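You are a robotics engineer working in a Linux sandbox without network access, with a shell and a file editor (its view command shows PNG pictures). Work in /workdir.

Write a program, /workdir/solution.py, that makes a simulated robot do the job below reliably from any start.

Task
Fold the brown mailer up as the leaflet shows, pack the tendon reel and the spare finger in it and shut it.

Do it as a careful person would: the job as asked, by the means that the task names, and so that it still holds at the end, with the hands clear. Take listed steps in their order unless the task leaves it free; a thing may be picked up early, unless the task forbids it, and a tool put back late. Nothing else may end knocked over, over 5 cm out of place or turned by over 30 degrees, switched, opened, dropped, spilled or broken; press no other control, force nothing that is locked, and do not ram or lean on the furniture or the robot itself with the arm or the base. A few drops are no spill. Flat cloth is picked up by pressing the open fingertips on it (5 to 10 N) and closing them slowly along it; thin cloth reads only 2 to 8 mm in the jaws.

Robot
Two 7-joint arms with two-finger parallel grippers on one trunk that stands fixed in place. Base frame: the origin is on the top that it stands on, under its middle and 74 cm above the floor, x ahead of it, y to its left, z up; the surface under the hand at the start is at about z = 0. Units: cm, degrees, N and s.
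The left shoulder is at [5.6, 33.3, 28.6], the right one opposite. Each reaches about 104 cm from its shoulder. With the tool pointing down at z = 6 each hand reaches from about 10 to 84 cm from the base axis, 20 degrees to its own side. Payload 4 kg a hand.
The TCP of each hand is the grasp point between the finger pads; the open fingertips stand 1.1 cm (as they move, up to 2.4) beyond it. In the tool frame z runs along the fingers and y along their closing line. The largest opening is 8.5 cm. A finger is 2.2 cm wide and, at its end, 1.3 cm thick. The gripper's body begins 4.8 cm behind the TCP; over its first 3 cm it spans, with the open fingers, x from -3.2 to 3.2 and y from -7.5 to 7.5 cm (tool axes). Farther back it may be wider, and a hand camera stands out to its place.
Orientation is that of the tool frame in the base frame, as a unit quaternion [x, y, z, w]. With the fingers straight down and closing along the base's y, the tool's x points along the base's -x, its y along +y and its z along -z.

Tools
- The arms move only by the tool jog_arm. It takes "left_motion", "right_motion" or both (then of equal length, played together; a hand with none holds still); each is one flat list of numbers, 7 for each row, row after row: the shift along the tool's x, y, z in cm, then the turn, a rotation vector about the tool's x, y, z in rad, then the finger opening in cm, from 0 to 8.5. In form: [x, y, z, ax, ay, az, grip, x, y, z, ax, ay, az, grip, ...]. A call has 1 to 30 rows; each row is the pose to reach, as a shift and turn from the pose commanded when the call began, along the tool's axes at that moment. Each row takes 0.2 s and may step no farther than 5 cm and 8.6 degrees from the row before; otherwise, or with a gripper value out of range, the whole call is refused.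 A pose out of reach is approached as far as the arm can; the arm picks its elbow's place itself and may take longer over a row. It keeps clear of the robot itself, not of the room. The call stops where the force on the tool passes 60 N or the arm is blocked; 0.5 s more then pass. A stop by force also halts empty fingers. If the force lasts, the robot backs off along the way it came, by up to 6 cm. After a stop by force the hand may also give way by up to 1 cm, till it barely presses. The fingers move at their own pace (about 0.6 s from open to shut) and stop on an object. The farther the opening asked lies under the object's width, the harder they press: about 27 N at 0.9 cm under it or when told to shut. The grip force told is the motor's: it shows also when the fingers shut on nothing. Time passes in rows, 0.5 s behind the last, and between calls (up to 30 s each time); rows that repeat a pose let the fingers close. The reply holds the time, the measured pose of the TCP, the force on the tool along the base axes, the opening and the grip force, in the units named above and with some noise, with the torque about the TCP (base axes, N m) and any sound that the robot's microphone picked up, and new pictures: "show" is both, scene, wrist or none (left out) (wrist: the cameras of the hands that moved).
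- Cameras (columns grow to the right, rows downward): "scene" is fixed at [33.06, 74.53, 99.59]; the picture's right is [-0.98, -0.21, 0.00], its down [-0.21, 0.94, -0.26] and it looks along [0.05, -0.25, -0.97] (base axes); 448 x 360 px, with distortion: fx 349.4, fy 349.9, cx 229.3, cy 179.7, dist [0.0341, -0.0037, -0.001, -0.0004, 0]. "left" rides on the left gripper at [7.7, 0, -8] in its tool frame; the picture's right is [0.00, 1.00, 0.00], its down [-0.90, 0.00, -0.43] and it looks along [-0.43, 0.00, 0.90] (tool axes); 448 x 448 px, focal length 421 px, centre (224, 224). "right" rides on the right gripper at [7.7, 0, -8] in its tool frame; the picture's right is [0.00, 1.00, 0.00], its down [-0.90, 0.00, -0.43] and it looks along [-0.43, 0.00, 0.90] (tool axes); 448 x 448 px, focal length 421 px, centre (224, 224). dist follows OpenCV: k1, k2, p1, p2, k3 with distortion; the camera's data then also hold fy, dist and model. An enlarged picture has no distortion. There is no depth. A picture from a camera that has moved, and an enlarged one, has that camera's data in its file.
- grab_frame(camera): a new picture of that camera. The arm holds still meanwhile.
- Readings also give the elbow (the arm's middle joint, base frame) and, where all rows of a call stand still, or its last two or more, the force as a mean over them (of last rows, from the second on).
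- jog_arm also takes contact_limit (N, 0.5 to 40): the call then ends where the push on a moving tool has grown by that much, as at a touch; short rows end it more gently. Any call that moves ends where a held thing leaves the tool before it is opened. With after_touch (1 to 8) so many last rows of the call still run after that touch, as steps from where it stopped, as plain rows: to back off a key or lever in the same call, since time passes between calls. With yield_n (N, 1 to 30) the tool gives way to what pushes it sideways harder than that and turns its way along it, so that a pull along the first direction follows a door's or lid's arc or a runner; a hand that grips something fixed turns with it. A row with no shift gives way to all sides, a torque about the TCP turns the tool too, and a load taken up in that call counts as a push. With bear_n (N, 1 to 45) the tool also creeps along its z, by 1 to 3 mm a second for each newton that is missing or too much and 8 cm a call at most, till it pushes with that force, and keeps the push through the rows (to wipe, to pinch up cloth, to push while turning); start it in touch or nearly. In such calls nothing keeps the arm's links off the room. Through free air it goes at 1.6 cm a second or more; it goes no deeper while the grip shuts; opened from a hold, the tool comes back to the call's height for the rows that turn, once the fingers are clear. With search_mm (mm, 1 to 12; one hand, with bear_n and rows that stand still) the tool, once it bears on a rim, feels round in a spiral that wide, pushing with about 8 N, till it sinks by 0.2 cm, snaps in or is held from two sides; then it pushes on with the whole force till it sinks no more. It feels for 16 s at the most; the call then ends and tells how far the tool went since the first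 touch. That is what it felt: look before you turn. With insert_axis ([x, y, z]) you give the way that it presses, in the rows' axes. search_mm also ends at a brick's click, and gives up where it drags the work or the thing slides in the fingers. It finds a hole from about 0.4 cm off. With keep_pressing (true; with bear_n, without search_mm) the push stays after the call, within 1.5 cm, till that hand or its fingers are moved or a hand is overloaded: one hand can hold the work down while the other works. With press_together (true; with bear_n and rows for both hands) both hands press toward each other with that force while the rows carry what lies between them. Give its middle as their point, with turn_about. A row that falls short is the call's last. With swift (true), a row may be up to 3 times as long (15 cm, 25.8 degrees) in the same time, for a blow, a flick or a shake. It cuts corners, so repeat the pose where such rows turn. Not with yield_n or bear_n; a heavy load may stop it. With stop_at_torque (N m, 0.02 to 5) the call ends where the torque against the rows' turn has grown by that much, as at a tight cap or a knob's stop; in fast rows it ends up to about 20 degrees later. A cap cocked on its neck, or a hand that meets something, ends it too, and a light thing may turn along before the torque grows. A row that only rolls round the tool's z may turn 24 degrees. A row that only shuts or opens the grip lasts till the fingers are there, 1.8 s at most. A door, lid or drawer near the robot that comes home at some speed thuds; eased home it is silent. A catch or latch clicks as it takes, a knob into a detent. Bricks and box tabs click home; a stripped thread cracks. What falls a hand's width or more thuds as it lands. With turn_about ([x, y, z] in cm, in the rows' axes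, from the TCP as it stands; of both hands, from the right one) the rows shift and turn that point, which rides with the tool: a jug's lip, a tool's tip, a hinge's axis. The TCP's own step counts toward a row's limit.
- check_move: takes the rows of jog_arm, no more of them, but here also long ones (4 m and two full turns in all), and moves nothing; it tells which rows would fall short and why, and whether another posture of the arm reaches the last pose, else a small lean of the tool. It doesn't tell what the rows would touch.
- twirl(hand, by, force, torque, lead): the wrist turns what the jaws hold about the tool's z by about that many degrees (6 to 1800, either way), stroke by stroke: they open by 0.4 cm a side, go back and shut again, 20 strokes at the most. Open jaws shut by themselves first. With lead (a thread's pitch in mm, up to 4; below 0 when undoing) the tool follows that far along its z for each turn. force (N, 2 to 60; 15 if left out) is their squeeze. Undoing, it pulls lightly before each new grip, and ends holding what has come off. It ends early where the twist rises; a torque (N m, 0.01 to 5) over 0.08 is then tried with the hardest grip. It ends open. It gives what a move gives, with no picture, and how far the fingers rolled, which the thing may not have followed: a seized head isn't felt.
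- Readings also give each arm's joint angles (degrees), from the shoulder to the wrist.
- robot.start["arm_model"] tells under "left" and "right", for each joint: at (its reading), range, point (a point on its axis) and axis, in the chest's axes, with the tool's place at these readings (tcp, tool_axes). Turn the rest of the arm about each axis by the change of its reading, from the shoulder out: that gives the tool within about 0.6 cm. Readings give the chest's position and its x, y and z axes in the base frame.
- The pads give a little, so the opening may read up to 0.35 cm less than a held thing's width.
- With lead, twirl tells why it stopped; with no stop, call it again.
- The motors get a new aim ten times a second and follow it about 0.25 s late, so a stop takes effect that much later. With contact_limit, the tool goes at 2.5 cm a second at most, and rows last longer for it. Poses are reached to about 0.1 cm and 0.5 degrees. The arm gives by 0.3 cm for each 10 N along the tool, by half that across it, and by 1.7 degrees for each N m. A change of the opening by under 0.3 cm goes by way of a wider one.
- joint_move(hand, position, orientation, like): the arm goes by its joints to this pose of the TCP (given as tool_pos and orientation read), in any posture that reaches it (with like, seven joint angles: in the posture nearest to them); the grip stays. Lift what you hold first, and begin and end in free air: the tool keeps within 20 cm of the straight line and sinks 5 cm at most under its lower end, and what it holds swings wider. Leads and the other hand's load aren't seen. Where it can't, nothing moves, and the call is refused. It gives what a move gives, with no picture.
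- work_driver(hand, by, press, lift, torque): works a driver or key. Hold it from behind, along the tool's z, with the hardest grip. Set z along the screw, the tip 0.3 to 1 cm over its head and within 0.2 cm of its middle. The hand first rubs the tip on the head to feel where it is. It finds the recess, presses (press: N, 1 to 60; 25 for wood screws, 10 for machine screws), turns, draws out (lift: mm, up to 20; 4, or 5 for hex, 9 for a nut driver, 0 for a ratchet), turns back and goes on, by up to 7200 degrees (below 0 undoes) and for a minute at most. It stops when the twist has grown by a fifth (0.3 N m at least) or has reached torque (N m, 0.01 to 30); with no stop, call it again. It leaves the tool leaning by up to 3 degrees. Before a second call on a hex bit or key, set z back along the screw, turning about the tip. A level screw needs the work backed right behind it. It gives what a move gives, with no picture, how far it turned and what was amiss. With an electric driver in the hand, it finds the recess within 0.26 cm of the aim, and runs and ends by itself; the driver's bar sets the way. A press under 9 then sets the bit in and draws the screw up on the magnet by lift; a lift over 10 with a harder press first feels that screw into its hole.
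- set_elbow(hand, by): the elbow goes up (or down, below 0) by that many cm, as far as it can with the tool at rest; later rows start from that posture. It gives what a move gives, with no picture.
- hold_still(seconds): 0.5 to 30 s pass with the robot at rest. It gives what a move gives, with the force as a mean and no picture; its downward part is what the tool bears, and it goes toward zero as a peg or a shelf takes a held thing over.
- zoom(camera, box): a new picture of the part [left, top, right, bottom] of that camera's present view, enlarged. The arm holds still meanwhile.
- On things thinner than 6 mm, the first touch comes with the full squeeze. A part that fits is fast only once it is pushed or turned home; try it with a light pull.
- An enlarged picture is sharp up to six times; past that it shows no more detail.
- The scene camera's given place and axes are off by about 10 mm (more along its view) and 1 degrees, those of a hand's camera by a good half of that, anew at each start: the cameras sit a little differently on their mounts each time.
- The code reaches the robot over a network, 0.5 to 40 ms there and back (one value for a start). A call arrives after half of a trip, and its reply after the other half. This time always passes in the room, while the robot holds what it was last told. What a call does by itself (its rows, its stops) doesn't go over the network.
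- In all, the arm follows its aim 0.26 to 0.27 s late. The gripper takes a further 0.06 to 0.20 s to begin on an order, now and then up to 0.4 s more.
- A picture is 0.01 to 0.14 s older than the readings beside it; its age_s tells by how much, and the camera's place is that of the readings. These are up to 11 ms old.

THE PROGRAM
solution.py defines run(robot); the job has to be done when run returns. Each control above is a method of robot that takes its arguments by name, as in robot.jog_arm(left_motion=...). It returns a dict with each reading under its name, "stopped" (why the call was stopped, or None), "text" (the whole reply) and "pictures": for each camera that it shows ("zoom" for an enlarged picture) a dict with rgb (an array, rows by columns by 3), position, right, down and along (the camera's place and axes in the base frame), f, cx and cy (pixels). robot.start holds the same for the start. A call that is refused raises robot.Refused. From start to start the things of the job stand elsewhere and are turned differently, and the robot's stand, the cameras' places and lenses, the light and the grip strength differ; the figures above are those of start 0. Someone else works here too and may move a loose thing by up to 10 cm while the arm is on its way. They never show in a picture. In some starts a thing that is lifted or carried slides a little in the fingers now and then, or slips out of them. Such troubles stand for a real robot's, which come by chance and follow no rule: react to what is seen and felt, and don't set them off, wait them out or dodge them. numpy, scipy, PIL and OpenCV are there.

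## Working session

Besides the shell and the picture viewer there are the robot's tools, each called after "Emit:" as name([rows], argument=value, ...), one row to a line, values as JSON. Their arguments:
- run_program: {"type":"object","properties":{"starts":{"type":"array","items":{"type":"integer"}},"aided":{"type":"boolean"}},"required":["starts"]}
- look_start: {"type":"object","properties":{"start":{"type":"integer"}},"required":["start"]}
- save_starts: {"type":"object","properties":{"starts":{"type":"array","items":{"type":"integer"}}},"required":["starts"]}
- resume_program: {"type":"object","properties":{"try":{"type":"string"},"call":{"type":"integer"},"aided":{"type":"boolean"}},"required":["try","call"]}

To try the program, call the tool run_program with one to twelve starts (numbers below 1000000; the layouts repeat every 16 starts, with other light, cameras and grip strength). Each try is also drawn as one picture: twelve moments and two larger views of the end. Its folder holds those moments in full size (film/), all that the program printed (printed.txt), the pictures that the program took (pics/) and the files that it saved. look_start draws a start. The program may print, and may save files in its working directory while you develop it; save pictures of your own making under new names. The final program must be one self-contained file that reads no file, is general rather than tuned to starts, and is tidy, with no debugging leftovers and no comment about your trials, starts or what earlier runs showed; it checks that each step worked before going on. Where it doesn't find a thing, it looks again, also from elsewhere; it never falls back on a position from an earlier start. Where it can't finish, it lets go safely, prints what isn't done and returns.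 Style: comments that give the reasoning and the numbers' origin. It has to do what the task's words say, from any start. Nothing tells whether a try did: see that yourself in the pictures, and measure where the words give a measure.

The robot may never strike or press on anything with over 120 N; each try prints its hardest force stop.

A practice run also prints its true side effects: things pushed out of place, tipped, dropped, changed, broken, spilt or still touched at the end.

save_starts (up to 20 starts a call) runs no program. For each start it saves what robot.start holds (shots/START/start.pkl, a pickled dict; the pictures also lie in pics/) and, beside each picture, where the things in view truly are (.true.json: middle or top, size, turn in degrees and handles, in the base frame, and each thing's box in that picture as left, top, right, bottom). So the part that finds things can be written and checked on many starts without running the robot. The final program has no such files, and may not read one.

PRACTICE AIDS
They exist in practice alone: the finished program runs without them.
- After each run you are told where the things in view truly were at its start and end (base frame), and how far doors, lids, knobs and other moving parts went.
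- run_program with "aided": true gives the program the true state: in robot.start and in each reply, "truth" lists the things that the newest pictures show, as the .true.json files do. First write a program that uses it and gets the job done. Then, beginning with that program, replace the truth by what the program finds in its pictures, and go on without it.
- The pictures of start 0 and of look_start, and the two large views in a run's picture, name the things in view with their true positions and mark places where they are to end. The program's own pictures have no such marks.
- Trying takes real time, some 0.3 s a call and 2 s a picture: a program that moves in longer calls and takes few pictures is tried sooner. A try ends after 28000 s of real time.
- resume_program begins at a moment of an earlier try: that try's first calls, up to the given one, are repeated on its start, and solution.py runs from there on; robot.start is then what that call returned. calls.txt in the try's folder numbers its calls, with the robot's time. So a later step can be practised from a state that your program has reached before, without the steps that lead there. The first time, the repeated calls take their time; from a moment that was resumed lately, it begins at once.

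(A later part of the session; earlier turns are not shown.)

```bash
cd /workdir; sed -n 340,678p src/b_strokes.py
```

```text
        path += [squeezing(grip, 5.8, 1.2, 96), squeezing(grip, 5.4, 0.6, 100)]
    else:                                                         # rolled before: its inner wall offers no face to push on
        path = [shoving(risen, 32, 7.4, 1.2)] + [shoving(raised, 32, 7.4) for raised in np.linspace(risen, 90, 8)]
        path += [shoving(90, tilt, grip + tilt * 0.08) for tilt in (26, 20, 14, 7, 0)]
    path.insert(0, (backed_off(path[0][0], 4), path[0][1]))
    path += [squeezing(*row) for row in ((grip, 4.7, 0.3, 110), (grip, 4.0, 0.3, 119), (4.2, 3.4, 0.3, 128), (3.4, 3.0, 0.3, 140),
                                         (2.6, 3.0, 0.3, 150), (1.8, 3.0, 0.2, 162), (1.2, 3.0, 0.1, 172), (0.6, 3.0, 0, 180))]
    # The tab rides on the base until it is over its slot.  The shut jaws slide down towards it and drag it in.
    bottom = 1.7 + abs(lean) / 40
    path += [squeezing(0, height, 0, 180) for height in (3.0, 3.0, *np.linspace(3.0, bottom, 9))]
    opened = squeezing(3.0, bottom + 0.2, 1.08, 180)
    return path + [opened] * 3 + [(backed_off(opened[0], 8), opened[1])]


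def seat_stroke(side, folds, camera, lean):
    """Press on top of a side whose tab has caught on the edge of its slot without clicking home."""
    R = leaned(upright(camera), Y, lean)
    on_top = pushing(f'{side} wall top', (SIGN[side] * (HALF_X + HEIGHT + 0.3), 0), folds, R)
    return [(on_top._replace(p=on_top.p + Z * height), folds) for height in (4, 0.8, 0, 0.8, 4)]


# The reel goes to the back and the spare finger across the front, clear of where the wings and the
# tuck flap come down.  `camera` is the hand's heading there, `tips` their height above the item's underside.
Item = namedtuple('Item', 'name size place camera tips yaws')
REEL = Item('tendon reel', (5, 5, 1.7), (1.0, 1.6), 90, 0.35, range(0, 360, 20))
FINGER = Item('spare finger', (11.5, 1.8, 1.9), (0, -2.1), 0, 0.7, (0, 180))
SQUEEZE = 1.2                             # asked under an item's width: the full grip
OVER_FLOOR = 1.8                          # from this high on, an item is lowered by feel


def grasp(item, camera, lean):
    """The hand round an item that lies at the origin, leaned about its closing line."""
    R, width = leaned(upright(camera), upright(camera)[:, 0], lean), item.size[1]
    pad = Z * (item.tips + PAD_X * abs(R[2, 0]) - 0.6 * R[2, 2])  # 0.6 up from the tips
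    return Pose(pad - R[:, 2] * (tip_z(width) - 0.6), R, width)


def pack_stroke(item, folds, camera, lean):
    pose = grasp(item, camera, lean)
    return [(pose._replace(p=pose.p + (*item.place, height)), folds) for height in (10, 7.5, 4.5, OVER_FLOOR)]


def wing_stroke(name, folds, yaw, outward, forward):
    """Lift a wing's edge on the flank of the shut fingers, then lay it flat on the lid with their tip."""
    out, furthest, rest = PANELS[name].out, 175, 92
    R = leaned(leaned(upright(yaw), out, outward), -Y, forward)
    shaft = -R[:, 2] @ placement('lid', folds)[0]                 # towards the wrist, in the lid's axes
    flush = np.degrees(np.arctan2(shaft[2], shaft @ out))         # the wing's angle when it lies along the fingers

    def at(angle, pressing=True):
        now, level = {**folds, name: angle}, {**folds, name: max(angle, flush)}
        edge = [on_panel(name, (out[0] * 13, 17.2), state) for state in (now, level)]
        pose = pushing(name, (out[0] * (13 - 1.6), 17.2 - 1.6 * shaft[1]), level, R)
        return pose._replace(p=pose.p + edge[0] - edge[1]), {**folds, name: angle if pressing else max(angle, rest)}

    below = at(-14)[0]
    easing = [at(angle, False) for angle in range(furthest - 15, rest - 20, -15)]
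    return ([(below._replace(p=below.p + out * 3 + Z), folds), (below, folds)]
            + [at(angle) for angle in [*range(0, furthest, 10)] + [furthest] * 12]
            + easing + [(backed_off(easing[-1][0], 5), easing[-1][1])])


def tuck_stroke(folds, x, camera):
    """Take the tuck flap in the jaws and turn it up, no further than square.

    What it has left of its spring presses on the front wall and is what keeps the lid shut.
    No hold is needed: the leaning lid passes the moment on to the table.
    """
    furthest, rest = 100, 48

    def at(angle, grip=0, depth=3.):
        now = {**folds, 'tuck flap': angle}
        return on_lid_end(now, x, camera, depth, grip), now

    path = [at(0, OPEN, depth) for depth in (-3, 3)] + [at(0, grip) for grip in (6, 4, 2, 0, 0, 0, 0)]
    path += [at(angle) for angle in [*range(6, furthest, 6)] + [furthest] * 4 + [*range(furthest - 7, rest, -7)]]
    return path + [at(rest, grip) for grip in (2, 4, 6, 6)] + [at(rest, 6, -3)]


def shut_stroke(folds, x, camera, sideways):
    """Bring the lid over with one fingertip while the other keeps the tuck flap bent.

    The flap's edge only clears the front wall when it is bent to 106 degrees, more than it keeps
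    by itself.  Lid and flap form a roof, and the half open jaws come down on its two slopes.
    """
    loose, first = folds['tuck flap'], folds['back wall'] + folds['lid'] - 90

    def at(tilt, tuck, lean, behind=1.2, grip=OPEN):
        """The lid leans forward by `tilt`, the hand back by `lean`; the rear tip is so far `behind` the ridge."""
        wall = np.interp(tilt, [first, -25], [folds['back wall'], 91])
        now = {**folds, 'back wall': wall, 'lid': 90 + tilt - wall, 'tuck flap': tuck}
        R = leaned(leaned(upright(camera), X, sideways), Y, lean)
        corner = R @ [-PAD_X * np.sign(round(R[2, 0], 3)), np.sign(R[1, 1]) * grip / 2, tip_z(grip)]
        return Pose(on_panel('lid', (x, 21.15 - behind), now, 0) - corner, R, grip), now

    def roof(tilt, tuck, lean, down):
        """The front tip is so far down the flap; the rule of sines gives the rest."""
        front, rear, ridge = np.sin(np.radians([tilt + tuck - 90 + lean, 90 - tilt - lean, tuck]))
        return at(tilt, tuck, lean, down * front / rear, down * ridge / rear + 0.1)

    knots = np.array([(24, loose, 32, 3.6), (32, 62, 18, 3.6), (39, 76, 8, 3.6), (45, 90, 0, 3.6), (49, 104, 0, 3.6),
                      (52, 121, 0, 3.4), (58, 120, 0, 2.9), (64, 113, 0, 2.35), (70, 104, 0, 1.8)])
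    if first < 22:
        start = at(first, loose, 46)[0]
        start = start._replace(p=start.p + Y * 1.5 - Z)
        path = [(backed_off(start, 7), folds), (start, folds)]
        path += [at(tilt, loose, np.interp(tilt, [first, 22], [46, 38])) for tilt in range(first, 22, 7)]
        path += [at(22, loose, 38, grip=grip) for grip in (7, 5.5, 4.7, 4.7)]
    else:
        # Half shut already, the lid would give before the flap.  Sliding up the flap, the front tip holds it back.
        tilt = min(first - 3, 52)
        knots[:6] = np.linspace((tilt, loose, np.interp(tilt, [24, 45], [32, 0]), 4.2), knots[5], 6)
        start = roof(*knots[0])[0]
        path = [(backed_off(start, by), folds) for by in (7, 2)]
    path += [roof(*row) for a, b in zip(knots, knots[1:]) for row in np.linspace(a, b, 3, endpoint=False)]
    path += [at(tilt, 100, 0, 5.25, grip) for tilt, grip in ((70, 5.1), (72, 5.3), (74, 5.6), (76, 5.9), (77, 6.2), (78, 6.5), (79, 6.8), (80, 6.8))]
    path += [at(tilt, 90, 0, 5.25, 6.8) for tilt in (83, 86, 88, 90, 91, 91, 91, 91)]
    return path + [(backed_off(path[-1][0], 5), path[-1][1])]


# ---------------------------------------------------------------------------- steps

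def some(items, count):
    """So many items spread evenly over a list, with both of its ends."""
    return [items[k] for k in np.linspace(0, len(items) - 1, count).round().astype(int)]


def stacked(poses):
    return Pose(*(np.array(part, float) for part in zip(*poses)))


# What each kind of step is called, and the least angles that it has to leave for the next ones to work.
GOALS = {'wall': lambda name: (f'raise the {name}', {name: 57} if name == 'front wall' else {name: -10, 'lid': -20}),
         'upright': lambda name: ('set the back wall upright', {name: 78, 'lid': -70}),
         'ear': lambda name: (f'fold in the {name}', {name: 72}),
         'square': lambda name: (f'set the {name} square', {name: SQUARE}),
         'side': lambda side: (f'raise the {side} side', {f'{side} outer wall': 28}),
         'roll': lambda side: (f'roll in and lock the {side} side', {f'{side} outer wall': STANDS}),
         'seat': lambda side: (f'press the {side} tab home', {f'{side} outer wall': STANDS}),
         'pack': lambda item: (f'pack the {item.name}', {}),
         'wing': lambda name: (f'bend the {name}', {name: 82}),
         'tuck': lambda name: (f'bend the {name}', {name: 35}),
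         'shut': lambda name: ('shut the lid', {name: 82, 'tuck flap': 0})}
SQUARE = 86                               # a back wall that leans further holds its ears too high for a side's tab to reach its slot


def can_take_lid(folds):
    """The back wall and the lid share their bend; together they must be steep enough for the jaws."""
    return folds.get('back wall', 0) + folds.get('lid', 0) >= (38 if folds.get('back wall', 0) > 10 else 46)


class Step:
    """One bend, with all the strokes and holds that keep clear of the card and of each other."""

    def __init__(self, kind, subject, folds, touched, make, choices, may_hold):
        self.kind, self.subject, self.before = kind, subject, folds
        self.title, self.goal = GOALS[kind](subject)
        self.touched, self.make, self.choices, self.may_hold = touched, make, list(choices), may_hold
        self.after = self.bent = make(*self.choices[0])[-1][1]    # bent: by the stroke alone
        self.strokes, self.tried = None, []                       # tried: (hand, number of its stroke)
        self.stroked = False                                      # whether this try got as far as its stroke
        self.barred = []                                          # sites where the hands found no way to it
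        self.limit = dict.fromkeys(HANDS, 3.)                     # on the margin that a hand has with each stroke

    def outcomes(self, folds):
        """All the shapes that a try may have left."""
        if not self.stroked and self.kind != 'wall':
            return [folds]
        if self.kind in ('side', 'roll', 'seat'):
            sprung = itertools.product(range(1, 64, 4), range(1, 125, 8))
            return [side_folds(self.subject, folds, *state) for state in [*sprung, *[(90, 180)] * (self.kind != 'side')]]
        spans = {'back wall': range(1, 110, 4), 'lid': range(-65, 98 if self.kind == 'shut' else 68, 4), 'tuck flap': range(1, 110, 6)}
        angles = itertools.product(*(spans.get(name, range(-62, 130, 3)) for name in self.goal))
        shapes = [{**folds, **dict(zip(self.goal, these))} for these in angles]
        return [shape for shape in shapes if self.stroked or all(0 < shape[name] < folds.get(name, 0) + 20 for name in self.goal)]

    def is_done(self, seen):
        return (all(seen.get(name, 0) >= least for name, least in self.goal.items())
                and (self.kind != 'wall' or self.subject == 'front wall' or can_take_lid(seen)))

    def again(self, seen):
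        """The same step, from the shape that a try has left."""
        step = self.remake({**self.before, **{name: round(seen[name]) for name in self.touched if name in seen}})
        step.remake, step.after, step.tried, step.barred = self.remake, self.after, self.tried, self.barred
        return step

    def prepare(self):
        if self.strokes is not None:
            return self
        states = [folds for _, folds in self.make(*self.choices[0])]
        keys = sorted({0, 1, *some(range(2, len(states)), 22)})
        others = [name for name in PANELS if name not in self.touched]
        dots = {k: (raised_dots(states[k], self.touched), raised_dots(states[k], others)) for k in keys}
        self.strokes, room = [], []
        for choice in self.choices:
            stroke = [pose for pose, _ in self.make(*choice)]
            gap = min(hand_gap(stroke[0]._replace(p=p), dots[0][1]) for p in np.linspace(stroke[0].p, stroke[1].p, 4))
            for k in keys:
                # The links may graze the flap that is being pushed; it gives way.
                gap = min(gap, hand_gap(stroke[k], dots[k][0], slice(2, None)) + 0.6,
                          hand_gap(stroke[k], dots[k][1]), lowest_link(stroke[k]) - CARD)
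                if gap < 0.3:
                    break
            else:
                self.strokes.append(stroke)
                room.append(gap)
        if not room:
            self.strokes = None
            raise Trouble('no stroke keeps clear of the card as it stands')
        self.stroke_room = np.array(room)
        self.keys = stacked([stacked([stroke[0], *some(stroke[1:], 7)]) for stroke in self.strokes])

        if not self.may_hold:
            self.holds, self.apart, self.twist = [None], np.full((len(room), 1), 9.), np.zeros((len(room), 1))
            return self

        swept = np.concatenate([part for k in keys for part in dots[k]])
        self.holds, room = [], []
        for hold in filter(self.may_hold, HOLDS):
            gripped = {'pinch': ['front wall'], 'lid': ['lid', 'tuck flap'], 'rim': [f'{hold.side} {part}' for part in SIDE_PARTS]}.get(hold.kind, [])
            rest = np.concatenate([raised_dots(states[k], set(PANELS) - set(gripped)) for k in keys]) if gripped else swept
            opened = hold.pose._replace(grip=hold.hover.grip)
            gap = min(hand_gap(opened, np.concatenate(dots[0]), slice(2, None)), hand_gap(hold.pose, rest) + (0.5 if hold.kind == 'rim' else 0.2),
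                      hand_gap(hold.hover, np.concatenate(dots[0])), lowest_link(hold.pose) - CARD)
            if gap >= 0.3:
                self.holds.append(hold)
                room.append(gap)
        if not room:
            self.strokes = None
            raise Trouble('no hold keeps clear of the card as it stands')
        self.hold_room = np.array(room)
        self.hold_poses = stacked([hold.pose for hold in self.holds])
        self.hovers = stacked([hold.hover for hold in self.holds])
        holder = hand_balls(*self.hold_poses)[:, None]
        radii = BALLS[:, 3] + 1.0 * (BALLS[:, 2] < -20)           # the robot keeps its wrists further apart
        self.apart = np.array([balls_gap(hand_balls(*stacked(some(stroke, 16))), radii, holder, radii).min(1)
                               for stroke in self.strokes])
        waiting = hand_balls(*stacked([stroke[0] for stroke in self.strokes]))[:, None]
        self.apart = np.minimum(self.apart, balls_gap(waiting, radii, hand_balls(*self.hovers), radii))
        # A push that passes the holder at a distance twists the card under it; it slips near 130 N cm.
        self.twist = np.zeros_like(self.apart)
        if self.kind == 'wall':
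            tips = [poses.p + poses.R[..., 2] * 2 for poses in (stacked([stroke[2] for stroke in self.strokes]), self.hold_poses)]
            self.twist = abs(tips[0][:, None, 0] - tips[1][:, 0]) * LIFTS[self.subject].push
            self.apart = np.minimum(self.apart, (105 - self.twist) / 10)
        return self


def wall_step(name, folds):
    front = name == 'front wall'
    choices = itertools.product((-5.5, -2.6, 2.6, 5.5) if front else (-3.8, 3.8), (-90, 90), (0, -14, 14, -28, 28), (0, 10))
    touched = [name] if front else [name, 'lid', 'tuck flap']
    return Step('wall', name, folds, touched, lambda *choice: wall_stroke(name, folds, *choice), choices,
                lambda hold: hold.kind == ('base' if front else 'flap'))


def upright_step(folds):
    choices = itertools.product(SIGN, (0, 180), ((25, 6.0, 18.6), (14, 6.4, 19.3)))
    touched = ['back wall', 'lid', 'tuck flap', 'left lid wing', 'right lid wing']
    return Step('upright', 'back wall', folds, touched, lambda *choice: upright_stroke(folds, *choice), choices,
                lambda hold: hold.kind == 'flap')


def ear_step(side, end, folds):
    name = f'{side} {end} ear'
    if end == 'front':
        choices = [(yaw, [(0, *lean)] * 5) for yaw in range(0, 360, 30) for lean in itertools.product((0, 18, 34), (-15, 0, 15))]
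    else:
        choices = [(yaw, [(0, *first), (-10, 48, 5), (-33, 24 + last / 2, -5), (-58, 9 + last, -13), (turn, last, -20)])
                   for yaw in (-20, -8, 4, 160, 172, 184) for first in ((52, 6), (48, 15)) for last in (3, 17, 30) for turn in (-70, -88)]
    return Step('ear', name, folds, [name], lambda *choice: ear_stroke(name, folds, *choice), choices,
                lambda hold: hold.kind == 'pinch')


def square_step(folds):
    choices = itertools.product(SIGN, range(0, 360, 45), (0, 12, 24))
    return Step('square', 'back wall', folds, [f'{side} back ear' for side in SIGN],
                lambda *choice: square_stroke(folds, *choice), choices, lambda hold: hold.kind == 'pinch')


def side_step(side, kind, folds):
    touched = [f'{side} {part}' for part in SIDE_PARTS]
    if folds.get(f'{side} outer wall', 0) > STANDS:
        choices = itertools.product(range(0, 360, 90), (0, -15, 15, -30))
        return Step('seat', side, folds, touched, lambda *choice: seat_stroke(side, folds, *choice), choices, None)
    choices = itertools.product((-2.4, 2.4) if kind == 'side' else (-1.2, 0, 1.2), (-90, 90), (0, -12, 12, -24, -36))
    stroke = side_stroke if kind == 'side' else roll_stroke
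    return Step(kind, side, folds, touched, lambda *choice: stroke(side, folds, *choice), choices,
                lambda hold: hold.kind == 'pinch')


def pack_step(item, folds):
    choices = itertools.product((item.camera, item.camera + 180), (0, -15, 15, -30, 30))
    return Step('pack', item, folds, ['front wall'], lambda *choice: pack_stroke(item, folds, *choice), choices, None)


def wing_step(side, folds):
    name = f'{side} lid wing'
    choices = itertools.product(range(0, 360, 30), (25, 36, 47), (-10, 8, 26))
    return Step('wing', name, folds, [name], lambda *choice: wing_stroke(name, folds, *choice), choices,
                lambda hold: hold.kind == 'lid')


def tuck_step(folds):
    choices = itertools.product((-2.5, 0, 2.5), (0, 180))
    return Step('tuck', 'tuck flap', folds, ['tuck flap'], lambda *choice: tuck_stroke(folds, *choice), choices, None)


def shut_step(folds):
    choices = itertools.product((-2.5, 0, 2.5), (0, 180), (0, -10, 10, -20, 20))
    return Step('shut', 'lid', folds, ['lid', 'tuck flap', 'front wall'], lambda *choice: shut_stroke(folds, *choice),
                choices, lambda hold: hold.kind == 'rim')


def leaflet_steps():
    """The bends in the leaflet's order, with the packing as soon as the box stands."""
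    steps = []

    def add(make, *arguments):
        steps.append(make(*arguments, steps[-1].after if steps else {}))
        steps[-1].remake = functools.partial(make, *arguments)

    add(wall_step, 'front wall')
    add(wall_step, 'back wall')
    add(upright_step)
    steps[-1].after = {**steps[-1].after, 'front wall': 90}       # from here on it is held upright
    for side, end in itertools.product(SIGN, ('back', 'front')):
        add(ear_step, side, end)
    for side, kind in itertools.product(('right', 'left'), ('side', 'roll')):
        add(side_step, side, kind)
    steps[-1].after = {**steps[-1].after, **ERECT}
    for item in (REEL, FINGER):
        add(pack_step, item)
    for side in SIGN:
        add(wing_step, side)
    add(tuck_step)
    add(shut_step)
    return steps
```

```bash
cd /workdir; cat src/d_arms.py; sed -n 1,300p src/e_views.py
```

```text
# ---------------------------------------------------------------------------- driving the arms

class Arms:
    """The robot's controls in terms of poses in the base frame."""

    def __init__(self, robot, room):
        self.robot, self.room, self.reading, self.clicks = robot, room, robot.start, 0
        self.read_at = time.process_time()
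        self.aim = {hand: self.pose(hand) for hand in HANDS}     # what each hand was last told
        self.pressing = None                                      # (hand, force) while one holds the card down
        self.loads = {}                                           # of a hand that carries: balls (x, y, z, radius) in its frame

    def pose(self, hand):
        return Pose(np.array(self.reading[f'{hand}_tool_pos'], float),
                    Rotation.from_quat(self.reading[f'{hand}_orientation']).as_matrix(),
                    float(np.clip(self.reading[f'{hand}_grip_width'], 0, OPEN)))

    def force(self, hand):
        return np.array(self.reading.get(f'{hand}_mean force', self.reading[f'{hand}_wrist_force']), float)

    def torque(self, hand):
        """About the TCP, in N cm."""
        return np.array(self.reading[f'{hand}_wrist_torque'], float) * 100

    def balls(self, hand):
        return arm_balls(hand, *self.pose(hand), np.array(self.reading[f'{hand}_elbow'], float))[0]

    def call(self, control, **arguments):
        try:
            reading = getattr(self.robot, control)(**arguments)
        except self.robot.Refused as refusal:
            raise Trouble(f'{control} was refused: {refusal}') from refusal
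        self.clicks, self.read_at = self.clicks + ('click' in reading['text']), time.process_time()
        if 'left_tool_pos' in reading:
            self.reading = reading
        return reading

    def refresh(self):
        """The world goes on during a long search: take a new reading now and then."""
        if time.process_time() > self.read_at + 12:
            self.call('hold_still', seconds=0.5)

    def settle(self, hand, turn=False):
        """Count from where the hand is.  After a stop the robot does so too, also for its turn."""
        pose, aim = self.pose(hand), self.aim[hand]
        self.aim[hand] = Pose(pose.p, pose.R if turn else aim.R, aim.grip)

    def move(self, hand, poses, stride=4.6, swing=8.2, **options):
        """Run through these poses, a row each or more if far apart.  Returns why it stopped."""
        if self.pressing and self.pressing[0] == hand:
            self.pressing = None
        while poses:
            origin, rows = self.aim[hand], []
            for pose in poses:
                last = rows[-1] if rows else origin
                turn = rotvec(last.R.T @ pose.R)
                count = int(max(norm(pose.p - last.p) / stride, np.degrees(norm(turn)) / swing)) + 1
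                rows += [Pose(last.p + (pose.p - last.p) * share, last.R @ Rotation.from_rotvec(turn * share).as_matrix(), pose.grip)
                         for share in np.arange(1, count + 1) / count]
            batch = list(itertools.takewhile(lambda row: norm(rotvec(origin.R.T @ row.R)) < 2.6, rows[:30]))
            if self.safe_rows(hand, batch) < len(batch):
                self.raise_elbow(hand, 3)
                batch = batch[:self.safe_rows(hand, batch)]
                if not batch:
                    raise Stuck(f'the {hand} elbow has no room')
            motion = [float(value) for row in batch
                      for value in (*(row.p - origin.p) @ origin.R, *rotvec(origin.R.T @ row.R), row.grip)]
            reading = self.call('jog_arm', **{f'{hand}_motion': motion}, **options)
            self.aim[hand], poses, stopped = batch[-1], rows[len(batch):], reading['stopped']
            if 'out of reach' in reading['text'] and norm(self.pose(hand).p - batch[-1].p) > 0.5:
                stopped = stopped or 'out of reach'
            if stopped:
                self.settle(hand, True)
                if 'held thing left' not in stopped or hand in self.loads:
                    return stopped
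                # Also told when fingertips merely come off the card: go on from the nearest row.
                poses = rows[np.argmin([norm(row.p - self.aim[hand].p) for row in batch]):]
                if self.pressing:
                    self.settle(self.pressing[0], True)
                    self.keep_pressing(*self.pressing)
            elif 'bear_n' in options:
                # The robot has crept on by itself, and its aim lies ahead by what the arm gives.
                way = origin.R @ options['insert_axis']
                give = options['bear_n'] * (0.015 + 0.015 * (way @ origin.R[:, 2]) ** 2)
                crept = way * ((self.pose(hand).p - batch[-1].p) @ way + give)
                self.aim[hand], *poses = [row._replace(p=row.p + crept) for row in [batch[-1]] + poses]
        return None

    def elbows(self, hand, rows):
        """Where the elbow will be at these rows: the robot turns its joints by the least that makes each step."""
        model, angles, elbows = self.robot.start['arm_model'][hand], np.array(self.reading[f'{hand}_joint angles'], float), []
        for row, share in itertools.product(rows, (0.5, 1)):
            R, shift, axes, points = np.eye(3), SHOULDER[hand] * Z, [], []
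            for axis, point, change in zip(model['axis'], model['point'], angles - model['at']):
                axes.append(R @ axis)
                points.append(R @ point + shift)
                turn = rot(axes[-1], change)
                R, shift = turn @ R, turn @ (shift - points[-1]) + points[-1]
            p, tool = R @ model['tcp'] + shift, R @ np.transpose(model['tool_axes'])
            jacobian = np.hstack([np.cross(axes, p - points), axes]).T
            step = np.linalg.pinv(jacobian) @ np.r_[row.p - p, rotvec(row.R @ tool.T)] * share
            elbows.append(points[3] + step[:3] @ np.cross(axes[:3], points[3] - points[:3]))
            angles += np.degrees(step)
        return np.array(elbows[1::2])

    def safe_rows(self, hand, rows):
        """That way the elbow drifts to the side, while the plans count on its being up.

        How many of the rows keep it clear of the room, and within a hand's length of up?
        """
        poses, elbows = stacked(rows), self.elbows(hand, rows)
        planned, real = (self.room.arm_gap(arm_balls(hand, *poses, these)[0], len(BALLS)) for these in (None, elbows))
        now = self.room.arm_gap(self.balls(hand), len(BALLS))
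        near = norm(elbows - posture(hand, poses.p, poses.R)[0]) < max(self.drift(hand) + 4, 14)
        near[:3] = True
        return np.logical_and.accumulate(near & (real > np.clip(np.minimum(planned - 2, now - 0.3), min(now - 0.3, 0.1), 2.5))).sum()

    def drift(self, hand):
        return norm(posture(hand, *self.pose(hand)[:2])[0] - self.reading[f'{hand}_elbow'])

    def is_wound_up(self, hand):
        """Joints 1 and 3 can get half a turn round together.  The arm looks the same, but they are next to their ends."""
        return abs(self.reading[f'{hand}_joint angles'][2]) > 100

    def unwind(self, hand):
        """With the upper arm upright the two joints are in line, and turn back without moving anything else."""
        angles = list(self.reading[f'{hand}_joint angles'])
        if abs(angles[1]) < 12:
            self.call('joint_move', hand=hand, position=self.reading[f'{hand}_tool_pos'],
                      orientation=self.reading[f'{hand}_orientation'], like=[float(wrap(angles[0] - angles[2])), 0, 0, *angles[3:]])
            self.settle(hand, True)

    def raise_elbow(self, hand, tolerance):
        """One call takes back about half of the drift."""
        for _ in range(3):
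            if self.drift(hand) > tolerance:
                self.call('set_elbow', hand=hand, by=10)

    def shift(self, hand, by, **options):
        return self.move(hand, [self.aim[hand]._replace(p=self.aim[hand].p + by)], **options)

    def grip(self, hand, opening):
        self.move(hand, [self.aim[hand]._replace(grip=opening)] * 5)

    def touch(self, hand, by, force, stride=0.2):
        """Go slowly until something is felt."""
        return self.shift(hand, by, stride=stride, contact_limit=force) is not None

    def bear(self, hand, poses, force, way=-Z, **options):
        """Run through poses while the robot keeps up a push."""
        return self.move(hand, poses, bear_n=force, insert_axis=(way @ self.aim[hand].R).tolist(), **options)

    def keep_pressing(self, hand, force, pose=None):
        self.bear(hand, [pose or self.aim[hand]] * (4 if pose else 8), force, keep_pressing=True)
        self.pressing = hand, force

# ---------------------------------------------------------------------------- pictures

CAMERA_AT = np.array([7.7, 0, -8])                               # a hand's camera, in the tool frame
CAMERA_AXES = np.array([[0, 1, 0], [-0.903, 0, -0.43], [-0.43, 0, 0.903]]).T
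COLUMNS = np.array([(*shoulder[:2], z, 5.0) for shoulder in SHOULDER.values() for z in range(2, 33, 5)]
                   + [(-1.5, 0, 3, 5.5), (-7, 0, 10.5, 4.5), (-1, 0, 10.5, 4.5), (5, 0, 10.5, 4.5)]
                   + [(-1 - 21 * share, 0, 10 + 65 * share, 3.8) for share in np.linspace(0, 1, 15)])


def robot_balls(*arms):
    return np.concatenate([COLUMNS] + [np.column_stack([balls, ARM_RADII]) for balls in arms])


class Lens:
    """What has been learnt about one hand's camera."""

    def __init__(self):
        self.error = np.zeros(6)          # of its mount: shift in cm and turn in degrees, along its own axes
        self.wood = None                  # redness and yellowness of the table, under this camera's colour cast


class Camera:
    """A pinhole camera among balls (x, y, z, radius) that hide things from it."""

    def __init__(self, p, R, balls, lens, f=421., centre=(224, 224), size=(448, 448)):
        self.p, self.R, self.lens = np.array(p, float), np.array(R, float), lens
        self.f, self.centre, self.size = f, np.array(centre) - 0.5, np.array(size)
        self.balls = balls[norm(balls[:, :3] - self.p) > balls[:, 3] + 1.5]

    def placed(self):
        error = self.lens.error
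        return self.p + self.R @ error[:3], self.R @ cv2.Rodrigues(np.radians(error[3:]))[0]

    def pixels(self, points):
        p, R = self.placed()
        q = (points - p) @ R
        return q[..., :2] / np.maximum(q[..., 2:], 0.01) * self.f + self.centre

    def sees(self, points, border=6):
        """Which points are in the picture and not behind the robot."""
        pixels = self.pixels(points)
        seen = ((pixels >= border) & (pixels <= self.size - 1 - border)).all(-1)
        rays, centres = points[seen] - self.p, self.balls[:, :3] - self.p
        ahead = unit(rays) @ centres.T
        along = np.clip(ahead, 0, norm(rays)[:, None])
        seen[seen] = ((centres ** 2).sum(-1) - 2 * along * ahead + along ** 2 > (self.balls[:, 3] + 0.5) ** 2).all(-1)
        return seen


class View(Camera):
    """A picture from a hand's camera."""

    def __init__(self, picture, balls, lens):
        super().__init__(picture['position'], np.transpose([picture[axis] for axis in ('right', 'down', 'along')]), balls, lens,
                         picture['f'], (picture['cx'], picture['cy']), picture['rgb'].shape[1::-1])
        self.rgb = picture['rgb']
        # In log ratios a colour cast is a mere offset.  Grain and gloss move the wood's colour along
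        # the line R/G = 0.45 G/B, so redness is counted from that line: card 0.05, dark red floor 0.3.
        red, green, blue = cv2.split(np.log(cv2.GaussianBlur(self.rgb.astype('f4'), (0, 0), 1.2) + 4))
        self.yellow = green - blue
        self.red = red - green - 0.45 * self.yellow
        self.light = green

    def hidden(self):
        """NaN where the robot stands before the table, else 0."""
        pixels = np.moveaxis(np.mgrid[2:self.size[1]:4, 2:self.size[0]:4][::-1], 0, -1)
        p, R = self.placed()
        rays = np.insert((pixels - self.centre) / self.f, 2, 1, -1) @ R.T
        seen = self.sees(p - rays * p[2] / np.minimum(rays[..., 2:], -0.01), 0)
        return cv2.resize(np.where(seen, 0, np.nan).astype('f4'), tuple(self.size), interpolation=cv2.INTER_NEAREST)

    @functools.lru_cache(maxsize=64)
    def looks_like(self, kind):
        """1 for the pixels of that kind of surface, 0 for the others."""
        red, yellow = self.red - self.lens.wood[0], self.yellow - self.lens.wood[1]
        wood, grey = (abs(yellow) < 0.18) & (abs(red) < 0.13), (yellow < -0.2) & (abs(red) < 0.11)
        dim = self.light < (np.median(self.light[wood]) if wood.any() else 0) - 0.35
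        return self.hidden + {
            'wood': wood, 'table': wood & (abs(red + 0.015) < 0.05), 'card': wood * np.clip((red - 0.01) / 0.035, 0, 1),
            'white': grey & ~dim, 'dark': grey & dim, 'floor': (red > 0.15) & (yellow < -0.15),
            'red': red > 0.45, 'blue': yellow < -0.62}[kind]


def table_colour(views):
    """The table is the least red of the wooden things in the room, and fills most of the pictures."""
    red, yellow = (np.concatenate([getattr(view, name)[::4, ::4].ravel() for view in views]) for name in ('red', 'yellow'))
    red, yellow = (values[abs(yellow - 0.4) < 0.17] for values in (red, yellow))
    mode = np.percentile(red, 20)
    for _ in range(6):
        near = abs(red - mode) < 0.015
        mode = red[near].mean()
    return mode, np.median(yellow[near])


def hand_camera(pose, balls):
    return Camera(pose.p + pose.R @ CAMERA_AT, pose.R @ CAMERA_AXES, balls, Lens())


def looking_poses(target, distance):
    """Open hands all round whose camera has the target a little above the middle of its picture."""
    ray = unit(CAMERA_AXES @ (0, -0.08, 1))
    leans = [(0, 0)] + list(itertools.product(range(0, 360, 45), (20, 38)))
    R = np.array([leaned(upright(yaw), rot(Z, towards) @ X, lean) for yaw in range(0, 360, 30) for towards, lean in leans])
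    R = R[(R @ ray)[:, 2] < -0.7]                                 # no flatter than 45 degrees
    return Pose(target - R @ (CAMERA_AT + ray * distance), R, np.full(len(R), OPEN))


# ---------------------------------------------------------------------------- finding things by their colours

def level_grid(centre, reach, cell):
    steps = np.arange(-round(reach / cell), round(reach / cell) + 1) * cell
    return np.stack(np.meshgrid(centre[0] + steps, centre[1] + steps, [0], indexing='ij'), -1)[:, :, 0]


def mosaic(views, kind, points):
    """For a grid of points: the share of the pictures that show this kind of surface there, or NaN."""
    layers = np.array([cv2.remap(view.looks_like(kind).astype('f4'), view.pixels(points).astype('f4'), None,
                                 cv2.INTER_LINEAR, borderValue=np.nan) for view in views])
    count = np.isfinite(layers).sum(0)
    return np.nansum(layers, 0) / np.where(count, count, np.nan)


def best_stretch(values):
    """Start and end of the run of values with the greatest sum."""
    sums = np.r_[0, np.cumsum(values)]
    end = np.argmax(sums - np.minimum.accumulate(sums))
    return np.argmin(sums[:end + 1]), end


def find_table(views, blank):
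    """The rectangle with the most table and the least else; its front is the side with the most floor beyond."""
    reach, cell = 110, 0.5
    grid = level_grid((0, 0), reach, cell)
    top, white, floor = (mosaic(views, kind, grid) for kind in ('table', 'white', 'floor'))
    worth = np.nan_to_num(1.5 * top + 0.4 * white - floor - 0.5, nan=-0.02).astype('f4')     # the leaflet stands on it
    worth[(norm(grid - to_world(blank, 5 * Y)) < 24) & ~(floor > 0.1)] = 0.3

    def rectangle(yaw):
        cells = ((grid @ rot(Z, yaw).T + reach) / cell).astype('f4')
        turned = cv2.remap(worth, cells[..., 1], cells[..., 0], cv2.INTER_LINEAR)
        x0, x1 = best_stretch(np.maximum(turned, 0).sum(1) - 1)
        for _ in range(2):
            y0, y1 = best_stretch(turned[x0:x1].sum(0))
            x0, x1 = best_stretch(turned[:, y0:y1].sum(1))
        return turned[x0:x1, y0:y1].sum(), Table(yaw, np.array([x0, y0]) * cell - reach, np.array([x1 - 1, y1 - 1]) * cell - reach)

    def floor_in_front(table):
        q = to_local((0, 0, table.yaw), grid[floor > 0.5])
        return ((q[:, 0] > table.low[0]) & (q[:, 0] < table.high[0]) & (abs(q[:, 1] - table.low[1] + 12) < 12)).sum()

    yaw = max(range(0, 90, 3), key=lambda yaw: rectangle(yaw)[0])
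    yaw = max(yaw + np.arange(-2, 2, 0.25), key=lambda yaw: rectangle(yaw)[0])
    tables = [rectangle(float(wrap(yaw + turn)))[1] for turn in (0, 90, 180, 270)]
    return max(sorted(tables, key=lambda table: table.high[1] - table.low[1])[:2], key=floor_in_front)


def match(views, pattern, grid, yaws, allowed=True):
    """The site on a grid that a pattern fits best, and the fit: 1 at best, 0 for nothing.

    A pattern lists (kind of surface, points in the thing's frame, weight); a negative weight
    tells where that surface is not to be seen.
    """
    cell, size = grid[1, 0, 0] - grid[0, 0, 0], len(grid)
    border = int(max(norm(points[:, :2]).max() for _, points, _ in pattern) / cell) + 2
    wide = level_grid(grid[size // 2, size // 2], (size // 2 + border) * cell, cell)

    @functools.cache
    def layer(kind, z):
        return np.nan_to_num(mosaic(views, kind, wide + Z * z)).astype('f4')

    fits = np.zeros((len(yaws), size, size), 'f4')
    for fit, yaw in zip(fits, yaws):
        for kind, points, weight in pattern:
            corners = (points @ rot(Z, yaw).T / cell + border).round().astype(int)
            for (i, j, _), z in zip(corners, points[:, 2]):
                fit += weight / len(points) * layer(kind, z)[i:i + size, j:j + size]
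    fits = np.where(allowed, fits, -9)
    best, cells = np.unravel_index(fits.argmax(), fits.shape), np.argwhere(fits >= fits.max() - 0.01)
    k, i, j = cells[(abs(cells - best) <= 8).all(1)].T            # the middle of a flat top
    return np.array([*grid[i, j, :2].mean(0), wrap(yaws[k].mean())]), float(fits[best])


def find(views, pattern, table=None, near=None, turns=(0, 180)):
    """Search the whole table, or near a site, with yaws of turns[0] +- turns[1]; then sharpen the best match."""
    radius = max(norm(points[:, :2]).max() for _, points, _ in pattern)
    cell = 1. if radius > 10 else 0.5
    grid = level_grid((15, 0), 85, cell) if near is None else level_grid(near, 14, cell)
    step = np.degrees(1.5 * cell / radius)
    yaws = turns[0] + np.linspace(-turns[1], turns[1], int(2 * turns[1] / step) + 1)
    site, _ = match(views, pattern, grid, yaws, table is None or table.depth(grid) > 1)
    return match(views, pattern, level_grid(site, 2 * cell, cell / 5), site[2] + np.linspace(-step, step, 9) * (turns[1] > 0))


def patch(xs, ys, zs):
    return np.array(list(itertools.product(xs, ys, zs)), float)


def ring(radius, z, count=20):
    return rot(Z, np.arange(count) * 360 / count) @ X * radius + Z * z


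def easel_face(xs, zs):
    points = patch(xs, [-9.65], zs)
    return points + Y * points[:, 2:] * 0.563


# Sizes and colours are from rectified close-ups.  The leaflet leans back on an easel; its margin is white.
LEAFLET = [('white', easel_face(np.linspace(-20.3, 20.3, 15), [0.6]), 0.5),
           ('white', easel_face(np.linspace(-20, 20, 13), (3, 7, 11, 15)), 0.5),
           ('table', easel_face((-20, -17, -10, 0, 10, 17, 20), (0.6, 3, 7, 11)), -0.7),
           ('white', patch(np.linspace(-20, 20, 15), (-10.6, -12.5), [0]), -0.7),
           ('white', easel_face((-26, -23.5, -22, 22, 23.5, 26), (0.6, 3)), -0.7)]
LOOKS = {
    FINGER: [('red', patch((-5.3, -4.5, 3.95, 5.3), (-0.3, 0.3), [1.5]), 0.35), ('red', patch((-6.3, -3.6, 3.1, 6.3), (-0.3, 0.3), [1.5]), -0.2),
             ('blue', patch((-2.3, -1.5, -0.65), (-0.55, 0.55), [1.5]), 0.35),
             ('wood', patch(np.linspace(-4.5, 4, 9), (-1.4, 1.4), [1.5]), 0.3), ('wood', patch(np.linspace(-4.5, 4, 9), (-0.6, 0.6), [1.5]), -0.3)],
    REEL: [('dark', ring(2.15, 1.7), 0.6), ('dark', ring(0.8, 1.7, 6), 0.4), ('dark', ring(2.9, 1.7), -0.6), ('dark', ring(3.8, 1.7), -0.4)]}


def find_item(views, item, table, near=None):
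    return find(views, LOOKS[item], table, near, (0, 180 * (item is FINGER)))


def card_pattern(folds):
    """Card all along the inside of the mailer's outline, as seen from above, and none just outside it."""
    dots = np.concatenate([on_panel(name, DOTS[name], folds) for name in PANELS])
    grid = level_grid((0, 5), 27, 1.5).reshape(-1, 3)
    gaps = norm(grid[:, None, :2] - dots[:, :2])
    grid[:, 2] = (np.where(gaps < gaps.min(1, keepdims=True) + 0.7, dots[:, 2], 0).max(1) / 3).round() * 3
    outside = gaps.min(1) > 0.9
    inward = norm(grid[:, None, :2] - grid[outside, :2]).min(1)
    return [('card', grid[~outside & (inward > 1.6) & (inward < 4)], 1), ('card', grid[outside & (gaps.min(1) < 2.6)], -1)]


# ---------------------------------------------------------------------------- fitting the card's edges

def _edges(name):
    """Points along a panel's outline and the way it runs there, without the creases of its flaps."""
    outline = PANELS[name].outline
    points, ways = [], []
    for a, b in zip(outline, np.roll(outline, -1, 0)):
        count = round(norm(b - a) / 0.7)
        points += [a + (b - a) * (k + 0.5) / count for k in range(count)]
        ways += [unit(b - a)] * count
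    points, free = np.array(points), np.ones(len(points), bool)
    for flap in PANELS.values():
        if flap.parent == name:
            free &= ~within(flap.outline, points + 0.2 * flap.out[:2])
    return points[free], np.array(ways)[free]


EDGES = {name: _edges(name) for name in PANELS}


def card_edges(folds, names=PANELS):
    """Points on the card's edges, a second set a little further along them, and which of them can show.

    A crease shows as an edge only once it is bent.
    """
    parts = []
    for name in names:
        panel, (points, ways) = PANELS[name], EDGES[name]
        shows = (abs(points @ panel.out[:2] - panel.crease) > 0.01) | (abs(folds.get(name, 0)) > 35) | (name == 'base')
        parts.append((on_panel(name, points, folds), on_panel(name, points + 0.1 * ways, folds), shows))
    return map(np.concatenate, zip(*parts))


def _shades(outline):
    """A panel's outline, 2 mm larger and with its last corner repeated so that all have eight."""
    grown = outline + 0.2 * np.sign(outline - outline.mean(0))
    return np.pad(grown, ((0, 8 - len(grown)), (0, 0)), 'edge')


SHADES = {name: _shades(panel.outline) for name, panel in PANELS.items()}


@functools.lru_cache(maxsize=8)
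def shades(*folds):
    """The corners of all panels and the next corner of each; a panel's middle and its normal."""
    corners = np.array([on_panel(name, outline, dict(folds)) for name, outline in SHADES.items()])
    return corners, np.roll(corners, -1, 1), corners.mean(1), np.array([placement(name, dict(folds))[0][:, 2] for name in SHADES])


def in_sight(camera, site, folds, points):
    """Which points (mailer frame) the camera sees, past the robot and the card itself.

    Every panel is convex: it hides what is inside the pyramid from the eye through its outline, and beyond it.
    """
    (corners, following, middles, normals), eye = shades(*folds.items()), to_local(site, camera.p)
    rays, faces = (points - eye).T, np.cross(corners - eye, following - eye)
    faces *= np.sign(faces @ (middles - eye)[..., None])
    inside = (faces.reshape(-1, 3) @ rays >= 0).reshape(len(faces), 8, -1).all(1)
    share = ((middles - eye) * normals).sum(1)[:, None] / (normals @ rays + 1e-9)
    return camera.sees(to_world(site, points)) & ~(inside & (share > 0) & ((1 - share) * norm(rays.T) > 0.5)).any(0)


def edge_profiles(view, points, further, reach):
    """How much of an edge (0 to 1) there is at each pixel across these edges, and the way across."""
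```

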